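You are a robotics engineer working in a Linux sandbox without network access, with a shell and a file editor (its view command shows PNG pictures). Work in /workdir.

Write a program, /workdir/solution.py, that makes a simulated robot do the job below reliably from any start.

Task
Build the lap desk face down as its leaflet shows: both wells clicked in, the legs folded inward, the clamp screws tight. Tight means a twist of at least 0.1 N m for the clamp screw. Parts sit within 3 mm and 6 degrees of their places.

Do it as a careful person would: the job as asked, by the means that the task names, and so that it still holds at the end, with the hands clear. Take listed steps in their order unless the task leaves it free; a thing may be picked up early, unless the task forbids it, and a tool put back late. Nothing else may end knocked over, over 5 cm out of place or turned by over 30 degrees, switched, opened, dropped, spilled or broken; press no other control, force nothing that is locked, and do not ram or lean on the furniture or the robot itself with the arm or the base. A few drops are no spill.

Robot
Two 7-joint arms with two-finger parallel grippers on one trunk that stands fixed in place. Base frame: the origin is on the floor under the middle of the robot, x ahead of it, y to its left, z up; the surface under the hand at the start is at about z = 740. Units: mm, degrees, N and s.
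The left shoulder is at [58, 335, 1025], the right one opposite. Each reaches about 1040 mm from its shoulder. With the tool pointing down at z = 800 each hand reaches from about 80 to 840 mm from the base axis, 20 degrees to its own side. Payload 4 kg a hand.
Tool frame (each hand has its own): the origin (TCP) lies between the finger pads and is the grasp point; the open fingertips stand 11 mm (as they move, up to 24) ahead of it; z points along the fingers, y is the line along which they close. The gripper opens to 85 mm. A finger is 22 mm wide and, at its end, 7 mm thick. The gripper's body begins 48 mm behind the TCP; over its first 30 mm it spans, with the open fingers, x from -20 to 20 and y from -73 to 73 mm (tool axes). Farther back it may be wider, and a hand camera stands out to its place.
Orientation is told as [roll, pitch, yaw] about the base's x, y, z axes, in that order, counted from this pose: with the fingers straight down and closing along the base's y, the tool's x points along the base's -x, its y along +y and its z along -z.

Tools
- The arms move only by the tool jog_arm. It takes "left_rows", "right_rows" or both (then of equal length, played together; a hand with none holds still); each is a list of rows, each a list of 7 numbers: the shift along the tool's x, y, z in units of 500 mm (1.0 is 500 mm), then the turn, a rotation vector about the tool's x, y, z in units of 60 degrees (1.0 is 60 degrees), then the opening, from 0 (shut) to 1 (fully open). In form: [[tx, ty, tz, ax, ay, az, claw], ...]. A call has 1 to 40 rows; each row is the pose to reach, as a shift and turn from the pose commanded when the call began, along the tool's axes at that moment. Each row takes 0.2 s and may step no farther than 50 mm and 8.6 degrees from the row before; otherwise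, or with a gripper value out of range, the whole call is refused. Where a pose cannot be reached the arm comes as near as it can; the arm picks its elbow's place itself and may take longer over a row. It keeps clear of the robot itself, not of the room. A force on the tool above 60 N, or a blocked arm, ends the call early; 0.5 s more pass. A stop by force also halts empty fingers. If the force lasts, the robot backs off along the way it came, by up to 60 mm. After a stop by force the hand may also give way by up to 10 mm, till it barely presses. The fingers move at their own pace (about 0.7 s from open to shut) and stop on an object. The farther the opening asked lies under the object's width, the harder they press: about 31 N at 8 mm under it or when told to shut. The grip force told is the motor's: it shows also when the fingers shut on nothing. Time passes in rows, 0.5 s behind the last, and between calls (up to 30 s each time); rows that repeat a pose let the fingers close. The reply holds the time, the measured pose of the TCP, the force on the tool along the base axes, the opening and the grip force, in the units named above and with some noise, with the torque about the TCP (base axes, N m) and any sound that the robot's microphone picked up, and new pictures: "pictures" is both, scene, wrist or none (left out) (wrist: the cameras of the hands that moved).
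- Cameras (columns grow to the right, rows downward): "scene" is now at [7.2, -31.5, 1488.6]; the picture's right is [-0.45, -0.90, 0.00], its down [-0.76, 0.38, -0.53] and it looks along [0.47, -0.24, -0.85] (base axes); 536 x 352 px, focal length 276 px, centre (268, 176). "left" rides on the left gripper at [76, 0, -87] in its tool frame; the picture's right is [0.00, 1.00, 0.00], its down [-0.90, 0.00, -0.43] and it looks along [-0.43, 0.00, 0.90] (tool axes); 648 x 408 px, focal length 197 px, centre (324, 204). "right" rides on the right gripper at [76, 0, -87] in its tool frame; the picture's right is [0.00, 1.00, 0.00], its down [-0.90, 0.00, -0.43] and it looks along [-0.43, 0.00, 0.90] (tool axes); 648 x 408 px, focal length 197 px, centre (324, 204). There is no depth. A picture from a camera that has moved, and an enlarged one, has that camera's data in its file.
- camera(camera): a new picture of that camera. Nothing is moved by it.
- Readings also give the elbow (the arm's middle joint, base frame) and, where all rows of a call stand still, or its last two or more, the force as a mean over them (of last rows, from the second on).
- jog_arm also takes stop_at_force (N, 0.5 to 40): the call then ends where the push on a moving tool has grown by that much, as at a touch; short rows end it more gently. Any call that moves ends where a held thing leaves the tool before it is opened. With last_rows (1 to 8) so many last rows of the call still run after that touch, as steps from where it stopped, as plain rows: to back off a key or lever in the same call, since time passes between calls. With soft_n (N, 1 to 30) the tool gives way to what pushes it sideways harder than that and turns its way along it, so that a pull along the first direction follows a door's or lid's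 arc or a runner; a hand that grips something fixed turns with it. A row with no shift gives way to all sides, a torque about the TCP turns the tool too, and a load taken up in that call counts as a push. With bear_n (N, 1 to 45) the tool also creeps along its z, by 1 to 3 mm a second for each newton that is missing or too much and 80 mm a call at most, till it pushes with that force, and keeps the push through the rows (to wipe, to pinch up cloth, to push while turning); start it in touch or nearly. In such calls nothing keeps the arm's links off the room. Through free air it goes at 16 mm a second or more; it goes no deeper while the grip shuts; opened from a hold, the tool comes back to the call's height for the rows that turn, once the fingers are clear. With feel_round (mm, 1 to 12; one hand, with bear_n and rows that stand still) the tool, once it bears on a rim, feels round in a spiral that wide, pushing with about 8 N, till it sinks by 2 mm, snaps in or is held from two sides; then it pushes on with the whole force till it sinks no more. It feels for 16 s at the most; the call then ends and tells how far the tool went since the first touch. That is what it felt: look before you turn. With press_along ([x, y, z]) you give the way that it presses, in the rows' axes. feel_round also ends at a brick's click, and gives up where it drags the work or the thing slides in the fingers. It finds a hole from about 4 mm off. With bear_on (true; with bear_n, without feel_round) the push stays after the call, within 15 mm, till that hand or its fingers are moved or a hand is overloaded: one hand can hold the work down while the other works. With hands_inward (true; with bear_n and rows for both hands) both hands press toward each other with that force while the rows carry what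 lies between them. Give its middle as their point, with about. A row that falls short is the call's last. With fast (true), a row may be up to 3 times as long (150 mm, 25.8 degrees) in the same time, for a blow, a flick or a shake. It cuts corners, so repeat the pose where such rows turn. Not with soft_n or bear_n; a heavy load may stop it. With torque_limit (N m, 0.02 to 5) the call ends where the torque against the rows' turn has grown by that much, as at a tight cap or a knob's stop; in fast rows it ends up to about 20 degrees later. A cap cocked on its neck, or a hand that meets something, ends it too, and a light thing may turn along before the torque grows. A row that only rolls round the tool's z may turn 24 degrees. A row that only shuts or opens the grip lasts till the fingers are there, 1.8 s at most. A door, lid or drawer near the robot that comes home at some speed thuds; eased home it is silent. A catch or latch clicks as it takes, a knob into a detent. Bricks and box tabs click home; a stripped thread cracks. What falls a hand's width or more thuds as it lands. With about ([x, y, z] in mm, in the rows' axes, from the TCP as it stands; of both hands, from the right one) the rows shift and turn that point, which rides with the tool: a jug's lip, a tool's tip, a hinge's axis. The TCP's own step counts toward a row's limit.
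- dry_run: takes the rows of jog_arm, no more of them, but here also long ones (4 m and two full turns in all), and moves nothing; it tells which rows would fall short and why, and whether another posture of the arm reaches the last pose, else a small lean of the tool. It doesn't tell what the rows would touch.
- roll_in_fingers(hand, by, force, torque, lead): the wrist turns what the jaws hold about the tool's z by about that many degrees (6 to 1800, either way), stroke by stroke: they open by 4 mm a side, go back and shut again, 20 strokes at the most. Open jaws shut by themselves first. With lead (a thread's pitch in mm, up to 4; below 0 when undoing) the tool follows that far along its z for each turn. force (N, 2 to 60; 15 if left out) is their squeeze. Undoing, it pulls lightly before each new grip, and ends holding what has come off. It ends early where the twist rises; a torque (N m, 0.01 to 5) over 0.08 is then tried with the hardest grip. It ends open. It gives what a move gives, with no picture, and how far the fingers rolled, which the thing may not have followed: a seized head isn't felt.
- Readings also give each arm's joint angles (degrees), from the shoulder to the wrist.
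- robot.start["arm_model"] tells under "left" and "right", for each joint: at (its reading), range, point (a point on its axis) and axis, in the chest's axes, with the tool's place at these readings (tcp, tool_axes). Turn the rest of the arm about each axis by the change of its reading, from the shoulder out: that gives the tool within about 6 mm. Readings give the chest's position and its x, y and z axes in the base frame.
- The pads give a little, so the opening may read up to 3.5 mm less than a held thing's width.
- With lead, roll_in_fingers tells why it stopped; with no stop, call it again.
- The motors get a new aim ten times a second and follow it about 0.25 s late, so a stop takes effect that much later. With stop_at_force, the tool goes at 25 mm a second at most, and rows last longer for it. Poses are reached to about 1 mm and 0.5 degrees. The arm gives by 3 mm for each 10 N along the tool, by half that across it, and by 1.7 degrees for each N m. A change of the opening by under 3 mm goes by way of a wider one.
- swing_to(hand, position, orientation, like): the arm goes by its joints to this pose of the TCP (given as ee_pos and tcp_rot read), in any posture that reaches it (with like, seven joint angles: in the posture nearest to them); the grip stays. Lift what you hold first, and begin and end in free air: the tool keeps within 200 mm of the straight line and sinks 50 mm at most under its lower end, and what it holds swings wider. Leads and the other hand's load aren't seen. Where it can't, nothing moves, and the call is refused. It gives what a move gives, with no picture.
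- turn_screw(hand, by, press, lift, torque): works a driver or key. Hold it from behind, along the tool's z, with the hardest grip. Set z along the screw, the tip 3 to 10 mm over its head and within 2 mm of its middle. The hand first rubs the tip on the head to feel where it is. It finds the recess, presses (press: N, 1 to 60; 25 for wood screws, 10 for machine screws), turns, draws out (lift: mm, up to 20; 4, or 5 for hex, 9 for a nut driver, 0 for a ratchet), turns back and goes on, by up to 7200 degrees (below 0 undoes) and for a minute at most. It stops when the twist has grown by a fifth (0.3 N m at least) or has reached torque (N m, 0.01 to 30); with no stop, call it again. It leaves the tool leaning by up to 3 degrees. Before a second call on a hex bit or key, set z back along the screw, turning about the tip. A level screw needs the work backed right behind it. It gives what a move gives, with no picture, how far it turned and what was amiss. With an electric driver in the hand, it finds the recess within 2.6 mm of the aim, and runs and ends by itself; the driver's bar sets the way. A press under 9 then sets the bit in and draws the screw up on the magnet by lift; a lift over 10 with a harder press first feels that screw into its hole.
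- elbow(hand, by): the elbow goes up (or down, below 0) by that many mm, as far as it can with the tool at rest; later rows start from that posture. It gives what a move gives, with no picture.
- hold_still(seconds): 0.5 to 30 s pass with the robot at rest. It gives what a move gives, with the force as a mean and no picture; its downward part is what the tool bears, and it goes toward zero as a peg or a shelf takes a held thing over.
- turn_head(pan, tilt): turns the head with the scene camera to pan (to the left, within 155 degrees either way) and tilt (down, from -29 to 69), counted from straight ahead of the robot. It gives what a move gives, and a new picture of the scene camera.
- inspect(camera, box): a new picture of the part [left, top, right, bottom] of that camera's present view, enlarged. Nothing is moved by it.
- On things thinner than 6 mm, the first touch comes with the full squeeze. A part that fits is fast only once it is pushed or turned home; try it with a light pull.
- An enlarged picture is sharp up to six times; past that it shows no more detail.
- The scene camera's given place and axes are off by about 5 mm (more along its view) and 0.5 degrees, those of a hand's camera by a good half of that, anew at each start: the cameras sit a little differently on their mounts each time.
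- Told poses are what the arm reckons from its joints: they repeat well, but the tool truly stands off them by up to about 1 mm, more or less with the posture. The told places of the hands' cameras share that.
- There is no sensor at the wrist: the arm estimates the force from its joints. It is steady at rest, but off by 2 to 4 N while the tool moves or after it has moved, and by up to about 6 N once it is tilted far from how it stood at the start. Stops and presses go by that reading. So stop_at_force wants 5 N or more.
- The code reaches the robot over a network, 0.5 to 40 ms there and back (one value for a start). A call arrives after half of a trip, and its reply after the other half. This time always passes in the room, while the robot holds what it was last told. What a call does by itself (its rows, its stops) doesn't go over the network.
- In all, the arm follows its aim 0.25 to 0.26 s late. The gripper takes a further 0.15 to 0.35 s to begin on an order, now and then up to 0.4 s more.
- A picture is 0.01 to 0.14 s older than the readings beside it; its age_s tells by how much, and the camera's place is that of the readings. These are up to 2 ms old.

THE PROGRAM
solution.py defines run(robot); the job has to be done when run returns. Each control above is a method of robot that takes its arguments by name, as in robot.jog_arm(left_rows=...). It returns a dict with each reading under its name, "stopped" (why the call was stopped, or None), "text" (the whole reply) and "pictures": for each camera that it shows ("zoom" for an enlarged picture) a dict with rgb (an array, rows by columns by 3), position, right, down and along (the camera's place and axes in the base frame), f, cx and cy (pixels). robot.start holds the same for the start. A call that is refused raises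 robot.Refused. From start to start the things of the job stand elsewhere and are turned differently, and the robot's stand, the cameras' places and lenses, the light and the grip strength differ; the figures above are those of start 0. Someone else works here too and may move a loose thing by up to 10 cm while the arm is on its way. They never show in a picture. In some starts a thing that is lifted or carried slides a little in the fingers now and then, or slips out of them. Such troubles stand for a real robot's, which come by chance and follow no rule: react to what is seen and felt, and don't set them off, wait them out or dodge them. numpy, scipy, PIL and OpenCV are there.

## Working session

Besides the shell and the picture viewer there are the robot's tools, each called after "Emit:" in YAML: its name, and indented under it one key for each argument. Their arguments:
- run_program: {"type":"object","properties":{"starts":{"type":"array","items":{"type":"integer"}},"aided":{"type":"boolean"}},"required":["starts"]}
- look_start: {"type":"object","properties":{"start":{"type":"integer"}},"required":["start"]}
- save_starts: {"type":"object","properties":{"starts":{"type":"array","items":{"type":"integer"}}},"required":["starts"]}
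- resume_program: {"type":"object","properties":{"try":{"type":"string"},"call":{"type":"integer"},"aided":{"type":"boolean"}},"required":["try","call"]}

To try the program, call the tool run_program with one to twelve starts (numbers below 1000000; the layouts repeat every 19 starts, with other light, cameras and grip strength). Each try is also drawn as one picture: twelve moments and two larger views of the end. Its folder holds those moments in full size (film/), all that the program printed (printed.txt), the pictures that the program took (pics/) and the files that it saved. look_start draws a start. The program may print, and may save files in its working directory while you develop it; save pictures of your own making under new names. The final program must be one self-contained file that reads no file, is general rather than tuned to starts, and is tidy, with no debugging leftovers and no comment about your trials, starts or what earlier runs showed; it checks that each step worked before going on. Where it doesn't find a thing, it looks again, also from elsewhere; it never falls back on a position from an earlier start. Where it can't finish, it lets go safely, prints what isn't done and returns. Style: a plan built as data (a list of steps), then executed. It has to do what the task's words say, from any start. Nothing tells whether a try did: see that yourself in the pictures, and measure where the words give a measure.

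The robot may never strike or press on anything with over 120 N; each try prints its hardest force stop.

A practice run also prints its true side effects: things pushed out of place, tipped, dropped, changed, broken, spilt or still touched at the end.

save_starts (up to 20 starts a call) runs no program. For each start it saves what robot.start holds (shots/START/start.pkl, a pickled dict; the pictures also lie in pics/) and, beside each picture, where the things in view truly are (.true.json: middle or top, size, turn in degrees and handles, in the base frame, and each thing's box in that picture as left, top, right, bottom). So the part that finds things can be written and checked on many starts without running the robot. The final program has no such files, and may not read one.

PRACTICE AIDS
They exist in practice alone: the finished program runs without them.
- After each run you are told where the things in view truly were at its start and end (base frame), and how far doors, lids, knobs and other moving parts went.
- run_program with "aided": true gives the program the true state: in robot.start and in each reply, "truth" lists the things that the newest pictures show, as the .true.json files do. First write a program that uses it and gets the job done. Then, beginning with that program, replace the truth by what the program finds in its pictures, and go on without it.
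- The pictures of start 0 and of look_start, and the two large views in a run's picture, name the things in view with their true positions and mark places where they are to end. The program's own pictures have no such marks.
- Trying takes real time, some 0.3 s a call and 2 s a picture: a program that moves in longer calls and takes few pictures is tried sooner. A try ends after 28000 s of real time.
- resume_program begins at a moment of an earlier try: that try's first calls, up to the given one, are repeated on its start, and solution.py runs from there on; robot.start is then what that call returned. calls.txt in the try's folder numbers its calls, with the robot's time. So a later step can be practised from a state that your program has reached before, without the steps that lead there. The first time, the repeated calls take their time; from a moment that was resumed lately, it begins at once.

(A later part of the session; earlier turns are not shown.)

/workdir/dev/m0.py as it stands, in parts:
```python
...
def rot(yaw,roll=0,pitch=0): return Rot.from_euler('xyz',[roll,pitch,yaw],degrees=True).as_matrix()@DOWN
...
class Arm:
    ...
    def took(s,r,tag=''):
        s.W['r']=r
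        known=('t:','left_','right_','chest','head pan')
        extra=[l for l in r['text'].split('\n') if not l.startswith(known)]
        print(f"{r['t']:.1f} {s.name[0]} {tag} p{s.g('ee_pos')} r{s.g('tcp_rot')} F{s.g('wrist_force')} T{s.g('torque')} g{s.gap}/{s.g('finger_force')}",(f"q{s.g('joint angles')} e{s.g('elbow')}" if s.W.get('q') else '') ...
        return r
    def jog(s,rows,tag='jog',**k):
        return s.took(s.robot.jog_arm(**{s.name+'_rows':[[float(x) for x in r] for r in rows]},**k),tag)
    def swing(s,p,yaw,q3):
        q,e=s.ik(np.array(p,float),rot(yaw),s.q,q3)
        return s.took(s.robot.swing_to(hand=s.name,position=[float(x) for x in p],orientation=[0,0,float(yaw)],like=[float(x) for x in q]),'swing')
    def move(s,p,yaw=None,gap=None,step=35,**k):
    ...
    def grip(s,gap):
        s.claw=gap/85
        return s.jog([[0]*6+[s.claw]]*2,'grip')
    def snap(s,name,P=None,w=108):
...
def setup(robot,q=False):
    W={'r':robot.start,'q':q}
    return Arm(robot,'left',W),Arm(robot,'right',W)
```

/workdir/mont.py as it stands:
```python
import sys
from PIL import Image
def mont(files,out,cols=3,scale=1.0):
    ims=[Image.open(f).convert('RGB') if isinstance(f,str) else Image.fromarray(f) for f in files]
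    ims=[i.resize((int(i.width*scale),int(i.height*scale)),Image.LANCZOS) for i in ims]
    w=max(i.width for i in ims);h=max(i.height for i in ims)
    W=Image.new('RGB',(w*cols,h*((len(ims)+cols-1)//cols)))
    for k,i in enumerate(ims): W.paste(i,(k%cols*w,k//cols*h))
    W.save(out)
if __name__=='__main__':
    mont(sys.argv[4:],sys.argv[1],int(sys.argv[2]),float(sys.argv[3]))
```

Emit:
run_program:
  starts: [0]
  aided: true

```text
start 0: the program ran to its end; ended at 52 s after 39 calls; force stops 0; side effects: none; picture: runs/004_start0/film.png
truly, at the start (base frame, mm): desk board middle [336.0, -109.0, 755.0], turned -94.0 degrees; folding leg middle [335.0, -434.0, 745.0], turned -115.0 degrees; folding leg middle [612.0, -414.0, 745.0], turned -103.0 degrees; leg clamp middle [389.0, 153.0, 744.0], turned 158.0 degrees; leg clamp middle [522.0, -94.0, 744.0], turned -7.0 degrees; leg clamp middle [507.0, 103.0, 744.0], turned 104.0 degrees; leg clamp middle [611.0, 143.0, 744.0], turned -54.0 degrees; clamp screw middle [465.0, 117.0, 751.0], turned 125.0 degrees; clamp screw middle [663.0, -279.0, 751.0], turned -66.0 degrees; clamp screw middle [503.0, 0.0, 751.0], turned 69.0 degrees; clamp screw middle [627.0, -212.0, 751.0], turned 61.0 degrees; pen well middle [535.0, -247.0, 753.0], turned 98.0 degrees; crayon well middle [536.0, -169.0, 752.0], turned -85.0 degrees; bangle middle [525.0, 250.0, 747.0], turned 130.0 degrees; bangle middle [520.0, 345.0, 747.0], turned -150.0 degrees; bangle middle [620.0, 250.0, 747.0], turned -173.0 degrees
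truly, at the end (base frame, mm): desk board middle [336.0, -109.0, 755.0], turned -94.0 degrees; folding leg middle [335.0, -434.0, 745.0], turned -115.0 degrees; folding leg middle [612.0, -414.0, 745.0], turned -103.0 degrees; leg clamp middle [389.0, 153.0, 744.0], turned 158.0 degrees; leg clamp middle [522.0, -94.0, 744.0], turned -7.0 degrees; leg clamp middle [507.0, 103.0, 744.0], turned 104.0 degrees; leg clamp middle [611.0, 143.0, 744.0], turned -54.0 degrees; clamp screw middle [465.0, 117.0, 751.0], turned 125.0 degrees; clamp screw middle [663.0, -279.0, 751.0], turned -66.0 degrees; clamp screw middle [503.0, 0.0, 751.0], turned 69.0 degrees; clamp screw middle [627.0, -212.0, 751.0], turned 61.0 degrees; pen well middle [535.0, -247.0, 753.0], turned 98.0 degrees; crayon well middle [536.0, -169.0, 752.0], turned -85.0 degrees; assembly screwdriver middle [677.0, -76.0, 755.0], turned -85.0 degrees; screw holder middle [570.0, 0.0, 746.0], turned -90.0 degrees; bangle middle [520.0, 345.0, 747.0], turned -150.0 degrees
21.6, 96.5, -20.3, 45.0, -28.7] e[209.1, -85.1, 1332.9] right joints allow a turn about the tool's z of: [180.0, -270.0]
34.7 r move p[400.4, 24.9, 800.3] r[0.2, 0.1, -90.0] F[0.1, 1.5, -0.3] T[-0.11, 0.13, -0.19] g85.2/0.1 q[44.1, 41.4, -3.0, 95.9, 3.1, 42.6, 41.3] e[263.1, -139.9, 1341.0] right joints allow a turn about the tool's z of: [270.0, -180.0]
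36.2 r move p[522.0, -93.5, 799.6] r[-0.7, 0.0, -90.0] F[-0.5, 0.1, -0.8] T[-0.01, -0.09, -0.04] g85.2/0.0 q[23.7, 44.6, -5.1, 89.0, 4.5, 47.2, 59.5] e[331.9, -216.0, 1325.2] right joints allow a turn about the tool's z of: [290.0, -160.0]
37.5 r move p[502.8, -0.7, 799.0] r[0.5, -0.1, -90.1] F[1.0, -0.4, -0.9] T[0.14, 0.14, -0.05] g85.2/0.0 q[35.1, 47.4, -2.9, 82.6, 3.3, 49.7, 50.7] e[316.1, -157.2, 1310.1] right joints allow a turn about the tool's z of: [270.0, -160.0]
39.7 r move p[534.5, -246.6, 821.3] r[0.0, 0.1, -89.9] F[0.3, 0.0, -1.7] T[0.1, 0.08, -0.02] g85.2/0.1 q[5.6, 38.7, -6.5, 96.8, 5.6, 44.8, 75.5] e[321.9, -309.8, 1352.9] right joints allow a turn about the tool's z of: [310.0, -150.0]
41.0 r move p[600.6, -350.0, 829.0] r[-0.1, 0.1, -89.9] F[0.9, 0.9, -1.1] T[-0.13, 0.1, -0.11] g85.2/0.1 q[-5.8, 44.1, -6.1, 83.2, 5.2, 53.1, 88.4] e[350.2, -365.2, 1327.0] right joints allow a turn about the tool's z of: [310.0, -120.0]
43.2 r move p[334.9, -349.7, 830.7] r[0.2, -0.1, -90.0] F[-0.6, 0.0, 0.0] T[0.14, 0.05, -0.09] g85.2/0.0 q[-9.5, 19.3, -6.5, 134.9, 5.1, 25.9, 88.8] e[195.0, -357.9, 1422.0] right joints allow a turn about the tool's z of: [350.0, -180.0]
44.5 r move p[300.0, -249.7, 829.8] r[0.0, -0.3, -89.9] F[-0.1, -0.8, -0.5] T[0.29, 0.01, -0.03] g85.2/0.0 q[12.8, 17.7, -6.9, 138.4, 5.7, 24.2, 65.4] e[185.0, -307.1, 1425.9] right joints allow a turn about the tool's z of: [350.0, -200.0]
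47.1 r move p[301.6, 100.3, 830.8] r[-0.2, 0.0, -90.2] F[0.1, 0.1, -1.8] T[-0.03, 0.01, -0.03] g85.2/0.0 q[56.8, 38.9, -5.6, 93.8, 4.5, 47.6, 25.5] e[209.1, -112.0, 1353.2] right joints allow a turn about the tool's z of: [240.0, -200.0]
49.5 r move p[600.2, 98.5, 899.7] r[-0.3, 0.3, -90.1] F[-0.8, 1.1, -1.0] T[-0.05, -0.07, -0.14] g85.2/0.1 q[36.9, 63.4, -6.1, 27.7, 5.1, 89.1, 50.2] e[363.8, -109.0, 1214.0] right joints allow a turn about the tool's z of: [230.0, -130.0]
52.4 r move p[500.3, -249.9, 900.7] r[0.3, 0.0, -90.1] F[0.0, 0.0, -0.2] T[0.09, 0.08, -0.09] g85.2/0.2 q[5.0, 27.8, -7.5, 99.1, 4.4, 53.0, 75.6] e[255.2, -319.2, 1397.0] right joints allow a turn about the tool's z of: [310.0, -150.0]
```

```bash
cd /workdir; R=runs/004_start0; head -9 $R/printed.txt; python3 mont.py v/a.png 3 1 $R/{b0,b2,k0,k1,k2,k3,c0,c1,c2}.png;python3 mont.py v/b.png 3 1 $R/{c3,s0,s1,s2,w0,w1,l0,l1,l2}.png
```

```text
12.3 l swing p[399.7, 399.8, 1050.1] r[-0.2, 0.2, -90.3] F[-1.1, 0.0, -0.2] T[-0.05, -0.04, -0.15] g85.2/0.0 q[-10.7, 6.0, 1.0, 99.4, 0.1, 74.7, -78.0] e[103.0, 343.9, 1443.0]
16.0 r swing p[479.9, -200.3, 1000.0] r[0.0, 0.0, -0.2] F[0.1, -0.2, -1.1] T[0.1, 0.13, -0.11] g85.2/0.1 q[15.4, 20.2, -2.2, 90.4, 0.8, 69.4, 162.0] e[201.1, -296.0, 1420.0]
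17.4 r move p[399.4, -108.8, 950.0] r[-0.1, 0.0, 0.3] F[-0.3, 1.0, -0.9] T[-0.05, -0.07, -0.03] g85.2/0.0 q[27.9, 19.3, -6.7, 102.1, 2.7, 58.8, 144.6] e[184.9, -270.0, 1422.2] right joints allow a turn about the tool's z of: [360.0, -100.0]
20.6 r move p[336.0, -108.8, 899.8] r[0.1, 0.0, -89.9] F[-0.5, 1.5, 0.2] T[-0.13, 0.05, -0.05] g85.2/0.1 q[47.0, 17.3, 10.6, 116.6, -4.2, 46.3, 56.0] e[149.9, -240.9, 1426.0] right joints allow a turn about the tool's z of: [300.0, -200.0]
21.5 r move p[336.3, -109.4, 900.4] r[0.1, 0.0, -90.3] F[0.2, 0.6, -0.2] T[-0.06, 0.11, 0.0] g85.2/0.0 q[46.8, 17.3, 10.6, 116.5, -4.3, 46.5, 55.9] e[149.9, -242.0, 1426.0] right joints allow a turn about the tool's z of: [300.0, -200.0]
22.2 r move p[336.2, -109.3, 900.4] r[0.0, 0.0, -89.9] F[0.2, 1.2, -1.4] T[-0.14, 0.14, 0.01] g85.2/0.0 q[46.7, 17.3, 10.5, 116.5, -4.3, 46.5, 56.3] e[149.9, -242.0, 1426.0] right joints allow a turn about the tool's z of: [300.0, -200.0]
25.4 r move p[335.7, -108.5, 899.8] r[0.0, -0.3, -179.9] F[-0.7, -0.1, -0.7] T[0.24, -0.04, 0.08] g85.2/0.1 q[62.8, 18.9, 31.2, 116.8, -13.2, 48.0, -24.0] e[128.9, -209.0, 1422.0] right joints allow a turn about the tool's z of: [210.0, -290.0]
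28.5 r move p[336.6, -109.3, 899.7] r[-0.2, -0.3, 89.7] F[1.1, 0.0, 0.1] T[0.01, 0.19, -0.01] g85.2/0.1 q[80.6, 23.7, 56.3, 117.8, -25.7, 51.1, -100.3] e[97.1, -160.1, 1408.0] right joints allow a turn about the tool's z of: [120.0, -360.0]
31.6 r move p[398.9, 25.2, 799.2] r[0.2, 0.0, -179.8] F[-0.8, 0.5, -1.5] T[-0.03, -0.05, 0.04] g85.2/0.1 q[59.9, 42.6, 21.6, 96.5, -20.3, 45.0, -28.7] e[209.1, -85.1, 1332.9] right joints allow a turn about the tool's z of: [180.0, -270.0]
```

View /workdir/v/a.png

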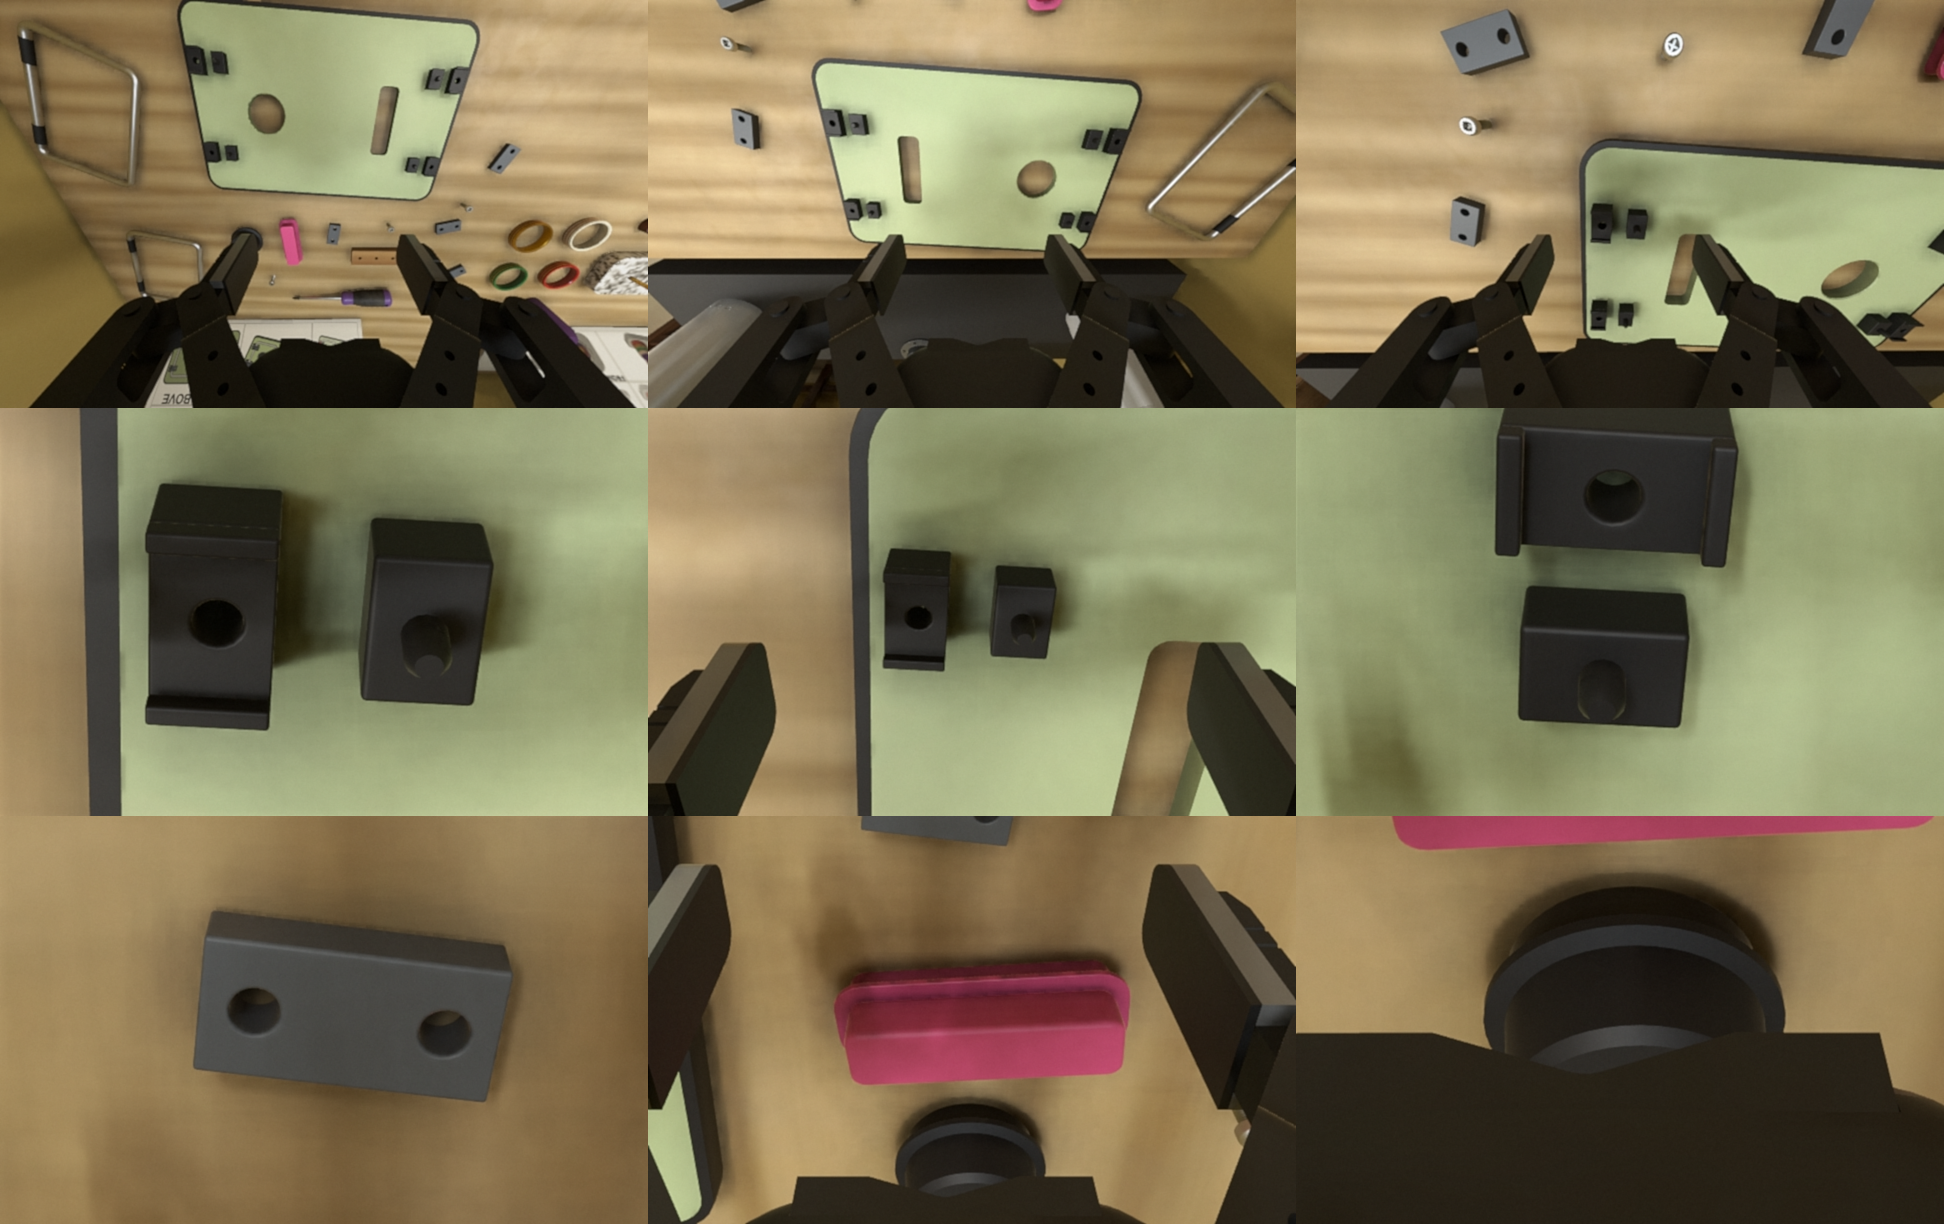

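View /workdir/v/b.png

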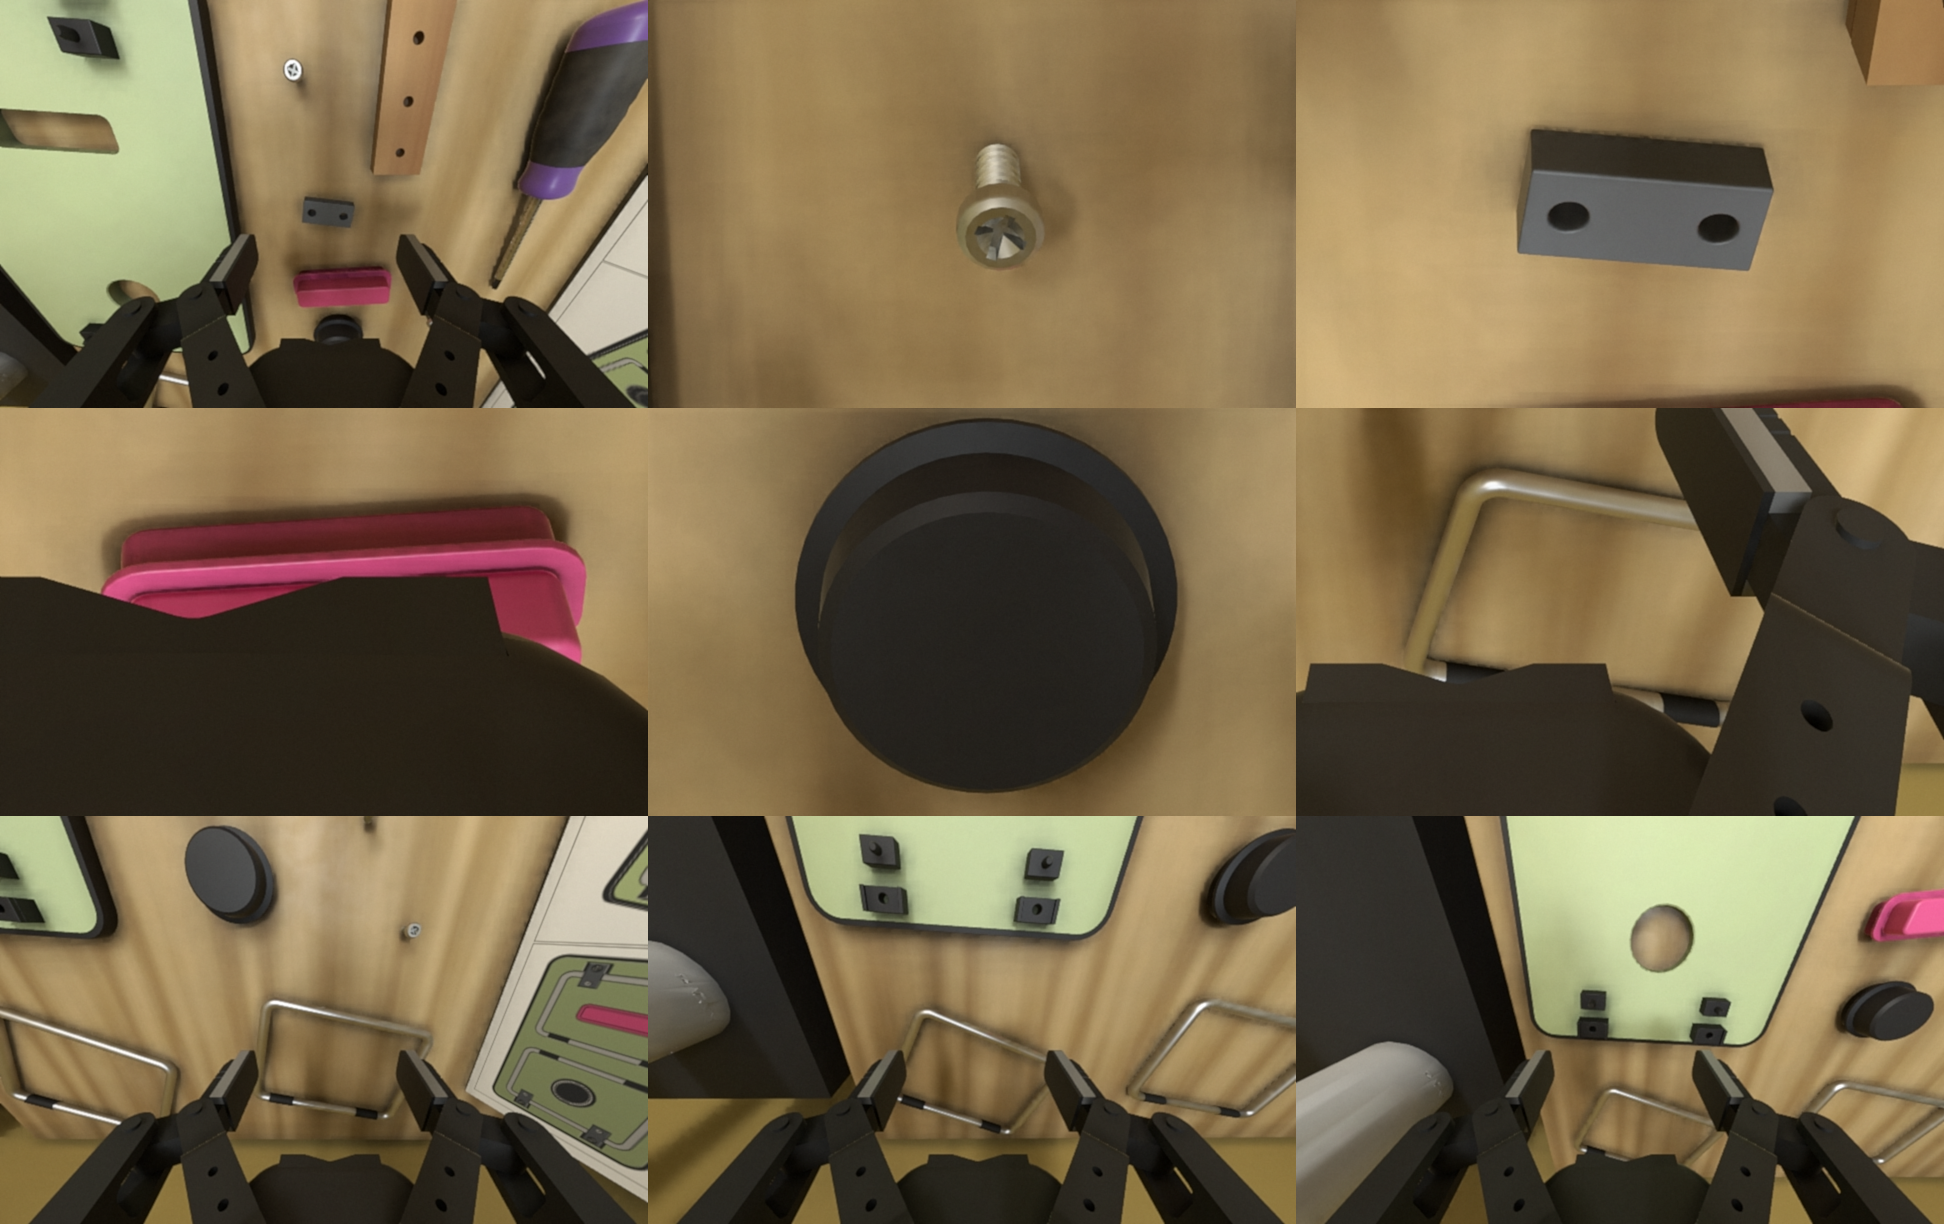

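```bash
cd /workdir; cat > dev/fit.py <<'E'
import numpy as np, cv2, pickle
from scipy.spatial.transform import Rotation as Rot
from scipy.optimize import least_squares
from scipy.ndimage import gaussian_filter1d
class V:
    def __init__(s,f):
        d=pickle.load(open(f,'rb'));s.d=d;s.rgb=d['rgb'];s.p=np.array(d['position']);s.A=np.array([d['right'],d['down'],d['along']]).T
        s.f=d['f'];s.c=np.array([d['cx'],d['cy']])-.5;s.img=s.rgb.astype('f4')
    def px(s,P,k=np.zeros(7)):
        A=s.A@Rot.from_rotvec(k[3:6],degrees=True).as_matrix()
        q=(P-s.p-s.A@k[:3])@A
        return s.c+s.f*(1+k[6]/100)*q[...,:2]/np.maximum(q[...,2:],1)
    def free(s,uv):
        w=(uv-s.c)/s.f*197.4+[323.5,203.5]
        h,W=s.rgb.shape[:2]
        return (uv[:,0]>3)&(uv[:,0]<W-4)&(uv[:,1]>3)&(uv[:,1]<h-4)&((w[:,1]<228)|((np.abs(w[:,0]-327)<62)&(w[:,1]<330)))
def rr(a,b,r,z,c=(0,0),n=6):
    t=np.linspace(0,np.pi/2,n)
    P=np.concatenate([np.c_[sx*(a-r)+r*np.cos(t+i*np.pi/2),sy*(b-r)+r*np.sin(t+i*np.pi/2)] for i,(sx,sy) in enumerate([(1,1),(-1,1),(-1,-1),(1,-1)])])
    return np.c_[P+c,np.full(len(P),z)]
def place(P,x,y,z,yaw): return P@Rot.from_euler('z',yaw,degrees=True).as_matrix().T+[x,y,z]
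def hits(v,groups,k,reach,step=5):
    """groups: list of list of vertex arrays. returns i,j,t,uv,n"""
    out=[];base=0
    for g in groups:
        H=[]
        for S in g:
            uv=v.px(S,k);idx=cv2.convexHull(uv.astype('f4'),returnPoints=False)[:,0];H.append((uv,idx,base));base+=len(S)
        for m,(uv,idx,b) in enumerate(H):
            for i,j in zip(idx,np.roll(idx,-1)):
                L=np.linalg.norm(uv[j]-uv[i])
                if L<1: continue
                n=min(200,max(1,int(L/step)));t=(np.arange(n)+.5)/n
                q=v.px(g[m][i]+(g[m][j]-g[m][i])*t[:,None],k);d=(uv[j]-uv[i])/L
                ok=v.free(q)
                for m2,(uv2,idx2,_) in enumerate(H):
                    if m2!=m: ok&=np.array([cv2.pointPolygonTest(uv2[idx2].astype('f4'),tuple(map(float,a+np.array([d[1],-d[0]])*1.5)),False)<0 for a in q])
                out+=[(b+i,b+j,tt,*a,d[1],-d[0]) for tt,a in zip(t[ok],q[ok])]
    o=np.array(out);q=o[:,3:5];n=o[:,5:7]
    s=np.arange(-reach-3,reach+3.01,.5)
    prof=0
    for w in(-1,0,1):
        G=(q[:,None]+n[:,None]*s[None,:,None]+w*(n[:,::-1]*[1,-1])[:,None]).astype('f4')
        prof=prof+cv2.remap(v.img,G[...,0],G[...,1],cv2.INTER_LINEAR,borderMode=cv2.BORDER_REPLICATE)/3
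    g=np.linalg.norm(gaussian_filter1d(prof,1.5,axis=1,order=1),axis=2)*2
    m=g[:,6:-6].argmax(1)+6;r=np.arange(len(m));a,b,c=g[r,m-1],g[r,m],g[r,m+1]
    ok=(b>=a)&(b>=c)&(b>1.5)
    off=s[m]+.25*(a-c)/(a-2*b+c-1e-9)
    return o[ok,0].astype(int),o[ok,1].astype(int),o[ok,2:3],(q+n*off[:,None])[ok],n[ok]
def fit(views,model,par,free,reaches,prior={},per_view=0):
    par=dict(par);names=list(free)
    K=lambda p:np.array([p.get('k%d'%i,0) for i in range(7)])
    dv=np.zeros((len(views),3))
    for reach in reaches:
        Hs=[hits(v,[[S+d for S in g] for g in model(par)],K(par),max(2,reach*v.f/200)) for v,d in zip(views,dv)]
        def res(x,split=False):
            p=dict(par,**dict(zip(names,x)));X=np.concatenate([S for g in model(p) for S in g])
            D=x[len(names):].reshape(-1,3) if per_view else dv
            r=[((v.px(X[i]+(X[j]-X[i])*t+d,K(p))-q)*n).sum(1) for v,d,(i,j,t,q,n) in zip(views,D,Hs)]
            if split: return r
            return np.concatenate(r+[[(p[k]-m)/s for k,(m,s) in prior.items()]]+([np.tile(D.ravel()/per_view/10,100)] if per_view else []))
        x=least_squares(res,np.r_[[par[k] for k in names],dv.ravel() if per_view else []],loss='cauchy',f_scale=max(.4,reach/3),max_nfev=15).x
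        par.update(zip(names,x))
        if per_view: dv=x[len(names):].reshape(-1,3)
    print({k:round(float(par[k]),2) for k in names});print([(len(r),round(float(np.median(np.abs(r))),2),round(float(np.median(r)),2)) for r in res(x,True)]);
    if per_view: print(dv.round(2).tolist())
    ims=[]
    for v,d in zip(views,dv):
        im=v.rgb.copy()
        for g in model(par):
            for S in g: cv2.polylines(im,[np.clip(cv2.convexHull(v.px(S+d,K(par)).astype('f4'))*16,-1e6,1e6).astype('i4')],True,(255,0,0),1,cv2.LINE_AA,4)
        ims.append(im)
    return par,ims
E
cat > t.py <<'E'
from dev.fit import *
from mont import mont
views=[V(f'runs/004_start0/{n}.pkl') for n in 'b0 b1 b2 b3 k0 k1 k2 k3 c3 l1 l2'.split()]
def model(p):
    h=p['h'];G=[[rr(p['a'],p['b'],p['r'],h)],[rr(p['pr'],p['pr'],p['pr'],h,(p['px'],p['py']),10)],[rr(p['sa'],p['sb'],p['sr'],h,(p['sx'],p['sy']))]]
    for sx in(1,-1):
        for sy in(1,-1):
            y=sy*p['by']
            box=lambda x,y,a,b,z0,z1:np.r_[rr(a,b,.5,h+z0,(x,y),2),rr(a,b,.5,h+z1,(x,y),2)]
            G.append([box(sx*p['ix'],y,p['ia'],p['ib'],0,p['bh']),box(sx*p['ox'],y,p['oa'],p['ob'],0,p['bh'])]+[box(sx*p['ox'],y+s*(p['ob']-p['cw']),p['oa'],p['cw'],p['bh'],p['ch']) for s in(1,-1)])
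            if p.get('hr'): G.append([rr(p['hr'],p['hr'],p['hr'],h+p['bh'],(sx*p['hx'],y))])
    return [[place(S,p['x'],p['y'],740,p['yaw']) for S in g] for g in G]
par=dict(x=336,y=-109,yaw=-94,h=12,a=166,b=106,r=16,pr=24,px=78,py=0,sa=12,sb=42,sr=5,sx=-78,sy=0,by=50,ix=129,ia=7,ib=10,bh=10,ox=155,oa=7,ob=13,cw=1.25,ch=13,**{'k%d'%i:0 for i in range(7)})
ks=['k%d'%i for i in range(6)]
par,ims=fit(views[:5],model,par,['x','y','yaw','px','sx','by','ix','ox']+ks,[6,4,3],{k:(0,.3 if k<'k3' else .03) for k in ks})
par,ims=fit(views,model,par,[k for k in par if k!='k6'],[3,2,1,.7,.5])
par,ims=fit(views,model,dict(par,hr=3,hx=par['ox']),list(par)+['hr','hx'],[.7,.5,.5],per_view=.3)
mont([ims[i] for i in (0,4,5,6,7,9)],'v/a.png',3)
pickle.dump(par,open('dev/par.pkl','wb'))
E
time python3 t.py
```

```text
{'x': 335.74, 'y': -108.9, 'yaw': -93.8, 'px': 77.4, 'sx': -77.75, 'by': 51.92, 'ix': 127.25, 'ox': 152.99, 'k0': -1.33, 'k1': 0.11, 'k2': 2.02, 'k3': -0.21, 'k4': -0.3, 'k5': 0.34}
[(351, 0.15, -0.08), (301, 0.28, -0.13), (337, 0.34, 0.03), (282, 0.27, -0.01), (196, 0.19, -0.14)]
{'x': 335.54, 'y': -109.38, 'yaw': -93.7, 'h': -5.56, 'a': 166.28, 'b': 106.38, 'r': 18.1, 'pr': 24.37, 'px': 77.12, 'py': -0.02, 'sa': 12.14, 'sb': 42.24, 'sr': 6.17, 'sx': -78.29, 'sy': 0.41, 'by': 51.94, 'ix': 127.22, 'ia': 7.17, 'ib': 10.44, 'bh': 9.96, 'ox': 153.41, 'oa': 7.7, 'ob': 13.45, 'cw': 1.41, 'ch': 13.33, 'k0': -1.05, 'k1': -6.81, 'k2': 17.25, 'k3': -0.13, 'k4': -0.28, 'k5': 0.17}
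[(338, 0.16, 0.01), (306, 0.48, 0.13), (324, 0.42, 0.25), (286, 0.23, 0.07), (198, 0.2, 0.14), (328, 0.17, -0.03), (238, 0.34, -0.09), (219, 0.2, 0.08), (125, 0.22, -0.13), (249, 0.18, 0.05), (324, 0.1, -0.01)]
{'x': 335.61, 'y': -109.04, 'yaw': -93.71, 'h': 7.38, 'a': 166.19, 'b': 106.33, 'r': 18.02, 'pr': 24.39, 'px': 77.41, 'py': -0.07, 'sa': 12.3, 'sb': 42.18, 'sr': 6.32, 'sx': -78.0, 'sy': 0.28, 'by': 51.94, 'ix': 127.21, 'ia': 7.15, 'ib': 10.45, 'bh': 9.87, 'ox': 153.37, 'oa': 7.69, 'ob': 13.49, 'cw': 1.43, 'ch': 13.15, 'k0': -1.51, 'k1': -1.67, 'k2': 4.87, 'k3': -0.22, 'k4': -0.2, 'k5': 0.24, 'k6': 0.44, 'hr': 3.09, 'hx': 152.61}
[(356, 0.15, 0.07), (324, 0.17, 0.02), (348, 0.21, 0.12), (309, 0.18, 0.08), (220, 0.15, 0.03), (339, 0.13, -0.02), (256, 0.17, -0.04), (232, 0.17, 0.01), (125, 0.11, 0.08), (287, 0.16, -0.01), (345, 0.08, 0.01)]
[[0.2, 0.14, -0.03], [0.57, 0.18, 0.23], [-0.46, 0.03, -0.09], [0.09, -0.23, -0.17], [0.05, -0.13, 0.12], [0.23, -0.04, 0.24], [-0.05, 0.07, 0.1], [-0.36, -0.3, -0.21], [0.03, 0.37, -0.24], [-0.15, -0.28, -0.01], [-0.13, 0.2, 0.06]]
real	0m14.764s
user	0m21.166s
sys	0m0.307s
```

View /workdir/v/a.png

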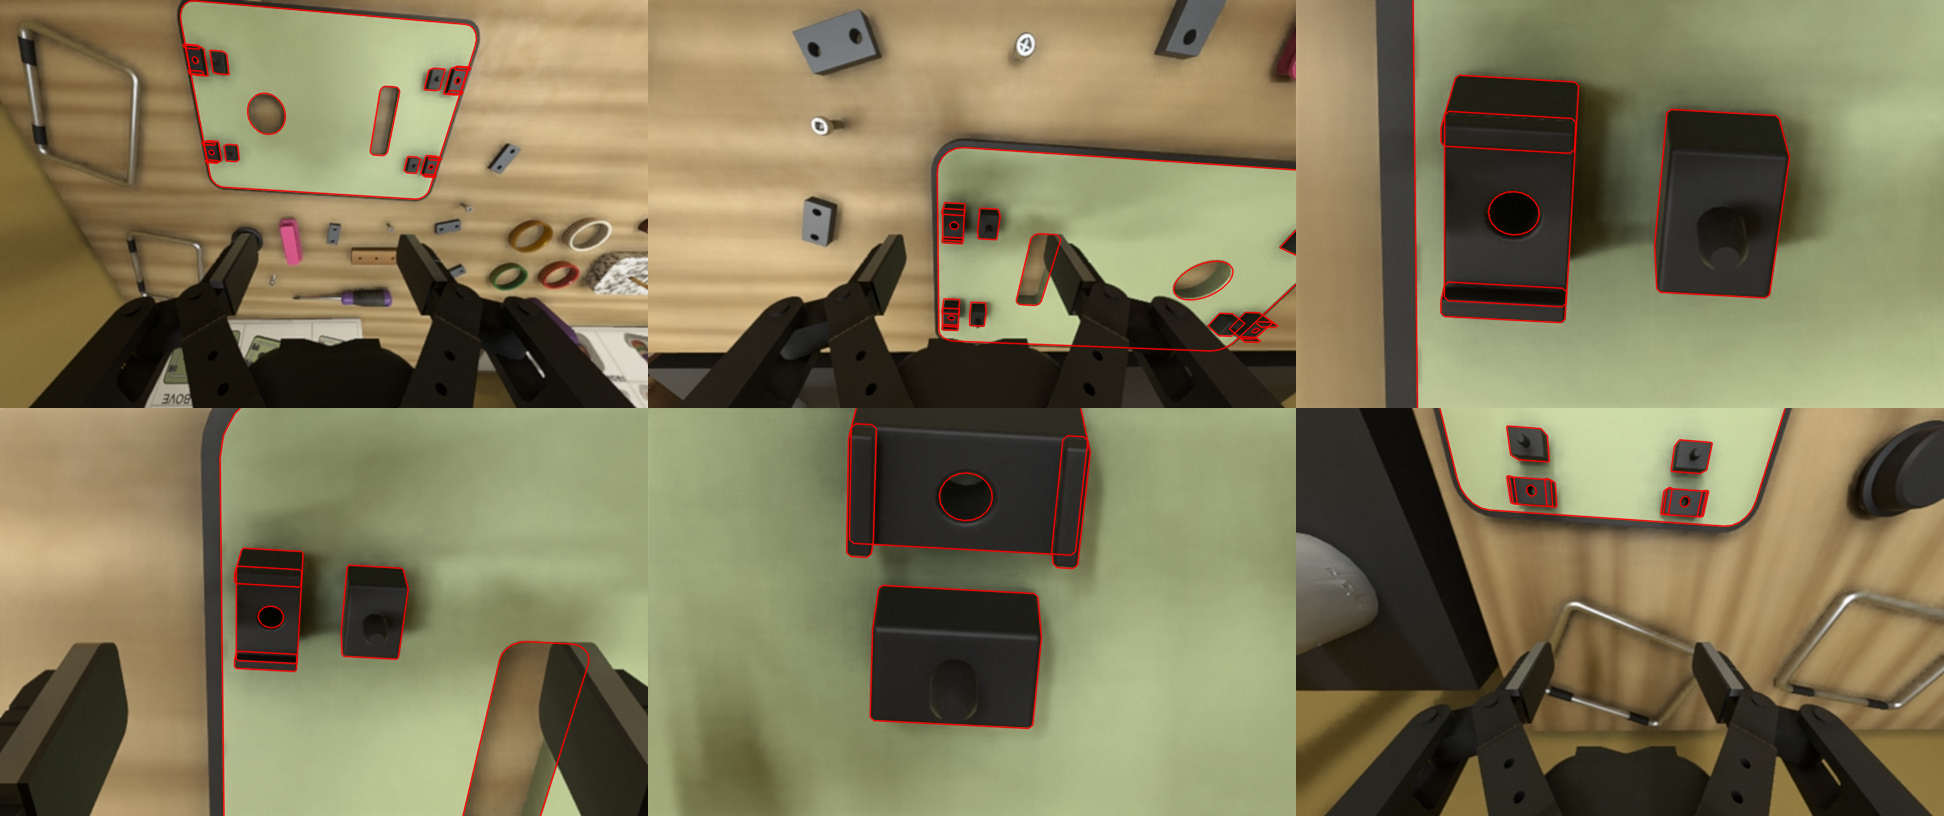

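```bash
cd /workdir; sed -i "s/known=('t:','left_','right_','chest','head pan')/known=('t:','left_','right_','chest','head pan','right joints allow','left joints allow')/" dev/m0.py; cat > dev/e.py <<'E'
def run(robot):
    L,R=setup(robot,False)
    L.move([480,400,1050])
    R.swing([400,-109,950],-90,0)
    R.move([336,-109,800],-90)
    # small steps: commanded vs measured
    for ax in range(3):
        p0=R.pos;out=[]
        for d in [.3]*5+[-.3]*8+[1,1,-1,-1,-1,0,0]:
            row=[0]*6+[1];row[ax]=d/500
            R.W['r']=robot.jog_arm(right_rows=[row]);out.append((R.R.T@(R.pos-p0)).round(1).tolist())
        print(ax,out)
    for g in (85,50,40,24,11,0):
        R.move([336,-109,795],-90,gap=g);R.grip(g);R.move([336,-109,795],-90)
        R.snap(f'f{g}',R.pos+[0,0,-20],108 if g<30 else 162 if g<60 else 270)
        R.move([336,-109,755],-90,step=1.5,stop_at_force=8)
        R.took(robot.hold_still(seconds=.5),'hold')
        R.jog([[0,0,2/500,0,0,0,R.claw]]*3);R.jog([[0,0,2/500,0,0,0,R.claw]]*3)
    R.move([336,-109,900],-90,gap=85);R.snap('t0')
    for n,(ax,a) in enumerate([(3,25),(3,-50),(3,25),(4,25),(4,-45),(4,20)]):
        rows=[]
        for i in range(1,8):
            row=[0]*6+[1];row[ax]=a/60*i/7;rows.append(row)
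        R.jog(rows)
        if n in(0,1,3,4):R.snap(f't{n+1}')
    for name,P,w in [('pen',[535,-247,753],130),('cray',[536,-169,752],170),('cl',[522,-94,744],108),('sc',[503,0,751],108),('leg',[612,-414,745],400)]:
        for i,(yaw,back,z) in enumerate([(-90,-30,805),(-90,50,800),(-170,50,800)] if name!='leg' else [(-90,30,830),(-90,30,880)]):
            p=np.array(P)+rot(yaw)[:,0]*back;p[2]=z
            R.move(p,yaw);R.snap(f'{name}{i}',P,w)
E
cat dev/m0.py dev/e.py > solution.py
```

```text
(no output)
```

Emit:
run_program:
  starts: [0]
  aided: true

```text
start 0: the program ran to its end; ended at 158 s after 151 calls; force stops 0; side effects: none; picture: runs/005_start0/film.png
truly, at the start (base frame, mm): desk board middle [336.0, -109.0, 755.0], turned -94.0 degrees; folding leg middle [335.0, -434.0, 745.0], turned -115.0 degrees; folding leg middle [612.0, -414.0, 745.0], turned -103.0 degrees; leg clamp middle [389.0, 153.0, 744.0], turned 158.0 degrees; leg clamp middle [522.0, -94.0, 744.0], turned -7.0 degrees; leg clamp middle [507.0, 103.0, 744.0], turned 104.0 degrees; leg clamp middle [611.0, 143.0, 744.0], turned -54.0 degrees; clamp screw middle [465.0, 117.0, 751.0], turned 125.0 degrees; clamp screw middle [663.0, -279.0, 751.0], turned -66.0 degrees; clamp screw middle [503.0, 0.0, 751.0], turned 69.0 degrees; clamp screw middle [627.0, -212.0, 751.0], turned 61.0 degrees; pen well middle [535.0, -247.0, 753.0], turned 98.0 degrees; crayon well middle [536.0, -169.0, 752.0], turned -85.0 degrees; bangle middle [525.0, 250.0, 747.0], turned 130.0 degrees; bangle middle [520.0, 345.0, 747.0], turned -150.0 degrees; bangle middle [620.0, 250.0, 747.0], turned -173.0 degrees
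truly, at the end (base frame, mm): desk board middle [336.0, -109.0, 755.0], turned -94.0 degrees; folding leg middle [335.0, -434.0, 745.0], turned -115.0 degrees; folding leg middle [612.0, -414.0, 745.0], turned -103.0 degrees; leg clamp middle [389.0, 153.0, 744.0], turned 158.0 degrees; leg clamp middle [522.0, -94.0, 744.0], turned -7.0 degrees; leg clamp middle [507.0, 103.0, 744.0], turned 104.0 degrees; leg clamp middle [611.0, 143.0, 744.0], turned -54.0 degrees; clamp screw middle [465.0, 117.0, 751.0], turned 125.0 degrees; clamp screw middle [663.0, -279.0, 751.0], turned -66.0 degrees; clamp screw middle [503.0, 0.0, 751.0], turned 69.0 degrees; clamp screw middle [627.0, -212.0, 751.0], turned 61.0 degrees; pen well middle [535.0, -247.0, 753.0], turned 98.0 degrees; crayon well middle [536.0, -169.0, 752.0], turned -85.0 degrees; lap desk leaflet middle [853.0, -235.0, 873.0], turned -89.0 degrees; bangle middle [520.0, 345.0, 747.0], turned -150.0 degrees; carrying bar middle [500.0, 510.0, 746.0], turned -88.0 degrees
-0.07, 0.06, -0.03] g0.0/25.4 
112.2 r jog p[336.0, -109.1, 775.7] r[0.3, 0.0, -89.7] F[-0.4, 0.2, 2.9] T[-0.13, 0.06, -0.01] g0.0/25.2 
113.4 r jog p[336.0, -109.1, 775.7] r[0.3, 0.0, -89.7] F[-1.5, -0.8, 8.6] T[-0.11, 0.06, 0.0] g0.0/20.3 
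115.2 r move p[335.6, -109.2, 896.4] r[-0.2, 0.1, -90.1] F[-0.3, 0.4, -1.0] T[0.04, 0.02, 0.01] g84.9/0.0 
117.1 r jog p[336.1, -109.1, 896.4] r[-24.8, 0.0, -89.9] F[-1.1, -1.1, -2.1] T[0.2, 0.11, -0.11] g84.9/0.0 
119.6 r jog p[336.1, -109.3, 895.6] r[25.0, 0.0, -89.9] F[-0.4, 1.6, 0.0] T[-0.15, 0.04, -0.18] g84.9/0.2 
121.5 r jog p[336.3, -108.9, 896.0] r[0.3, 0.0, -90.0] F[0.6, -0.3, -0.3] T[0.11, 0.24, 0.01] g84.9/0.0 
123.5 r jog p[336.0, -109.2, 896.1] r[0.1, 24.8, -89.9] F[1.7, 0.2, -0.7] T[0.01, 0.33, 0.0] g84.9/0.0 
125.7 r jog p[336.4, -108.7, 896.8] r[0.1, -20.2, -90.2] F[-0.3, -0.1, -2.0] T[-0.03, 0.0, 0.08] g84.9/0.2 
127.6 r jog p[335.7, -108.3, 895.8] r[-0.1, 0.0, -90.0] F[-1.9, -0.2, -1.8] T[0.09, -0.17, -0.1] g84.9/0.0 
129.7 r move p[535.3, -278.1, 804.7] r[-0.3, 0.1, -90.0] F[-0.4, 0.6, -1.0] T[0.1, -0.16, -0.05] g84.9/0.0 
130.9 r move p[535.6, -197.0, 800.3] r[0.2, -0.4, -90.1] F[0.4, -1.5, 0.1] T[0.28, 0.1, -0.01] g84.9/0.0 
133.7 r move p[583.6, -238.1, 799.9] r[-0.3, 0.1, -170.1] F[-0.4, 0.4, -1.1] T[0.08, 0.0, -0.09] g84.9/0.1 
136.5 r move p[535.9, -199.9, 804.7] r[0.4, -0.1, -89.8] F[0.3, -0.7, -1.0] T[0.27, 0.07, -0.06] g84.9/0.1 
137.6 r move p[536.2, -118.5, 799.8] r[-0.2, -0.1, -89.9] F[0.0, -0.8, -0.5] T[0.17, -0.07, -0.08] g84.9/0.0 
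140.4 r move p[585.5, -160.5, 800.6] r[-0.4, 0.0, -170.4] F[-1.4, 0.6, 0.4] T[0.04, -0.12, -0.05] g84.9/0.1 
143.1 r move p[522.1, -124.8, 805.4] r[0.2, -0.1, -89.9] F[0.1, 0.0, -0.1] T[0.09, 0.05, -0.11] g84.9/0.1 
144.3 r move p[522.1, -44.1, 798.3] r[0.1, -0.3, -90.0] F[-0.5, -0.5, -0.4] T[0.15, -0.04, -0.07] g84.9/0.0 
147.0 r move p[570.9, -84.2, 800.5] r[-0.4, -0.4, -169.9] F[-1.4, -0.3, -0.1] T[-0.01, -0.19, 0.01] g84.9/0.0 
149.8 r move p[502.4, -30.7, 804.6] r[0.3, -0.1, -90.0] F[1.1, 0.3, -2.1] T[0.04, 0.15, -0.1] g84.9/0.1 
150.9 r move p[503.6, 50.6, 799.3] r[-0.3, -0.3, -90.2] F[0.4, 0.6, -1.0] T[-0.11, 0.17, -0.01] g84.9/0.0 
153.7 r move p[552.1, 8.9, 800.6] r[-0.4, 0.2, -169.9] F[-1.4, 0.2, -1.3] T[-0.03, -0.11, -0.07] g84.9/0.0 
156.6 r move p[612.3, -383.7, 831.0] r[0.1, 0.0, -89.8] F[-0.5, 0.8, -2.1] T[0.04, 0.06, -0.07] g84.9/0.0 
157.5 r move p[612.1, -384.1, 880.8] r[0.2, -0.1, -90.1] F[0.5, 0.9, -0.4] T[-0.08, 0.03, -0.12] g84.9/0.1
```

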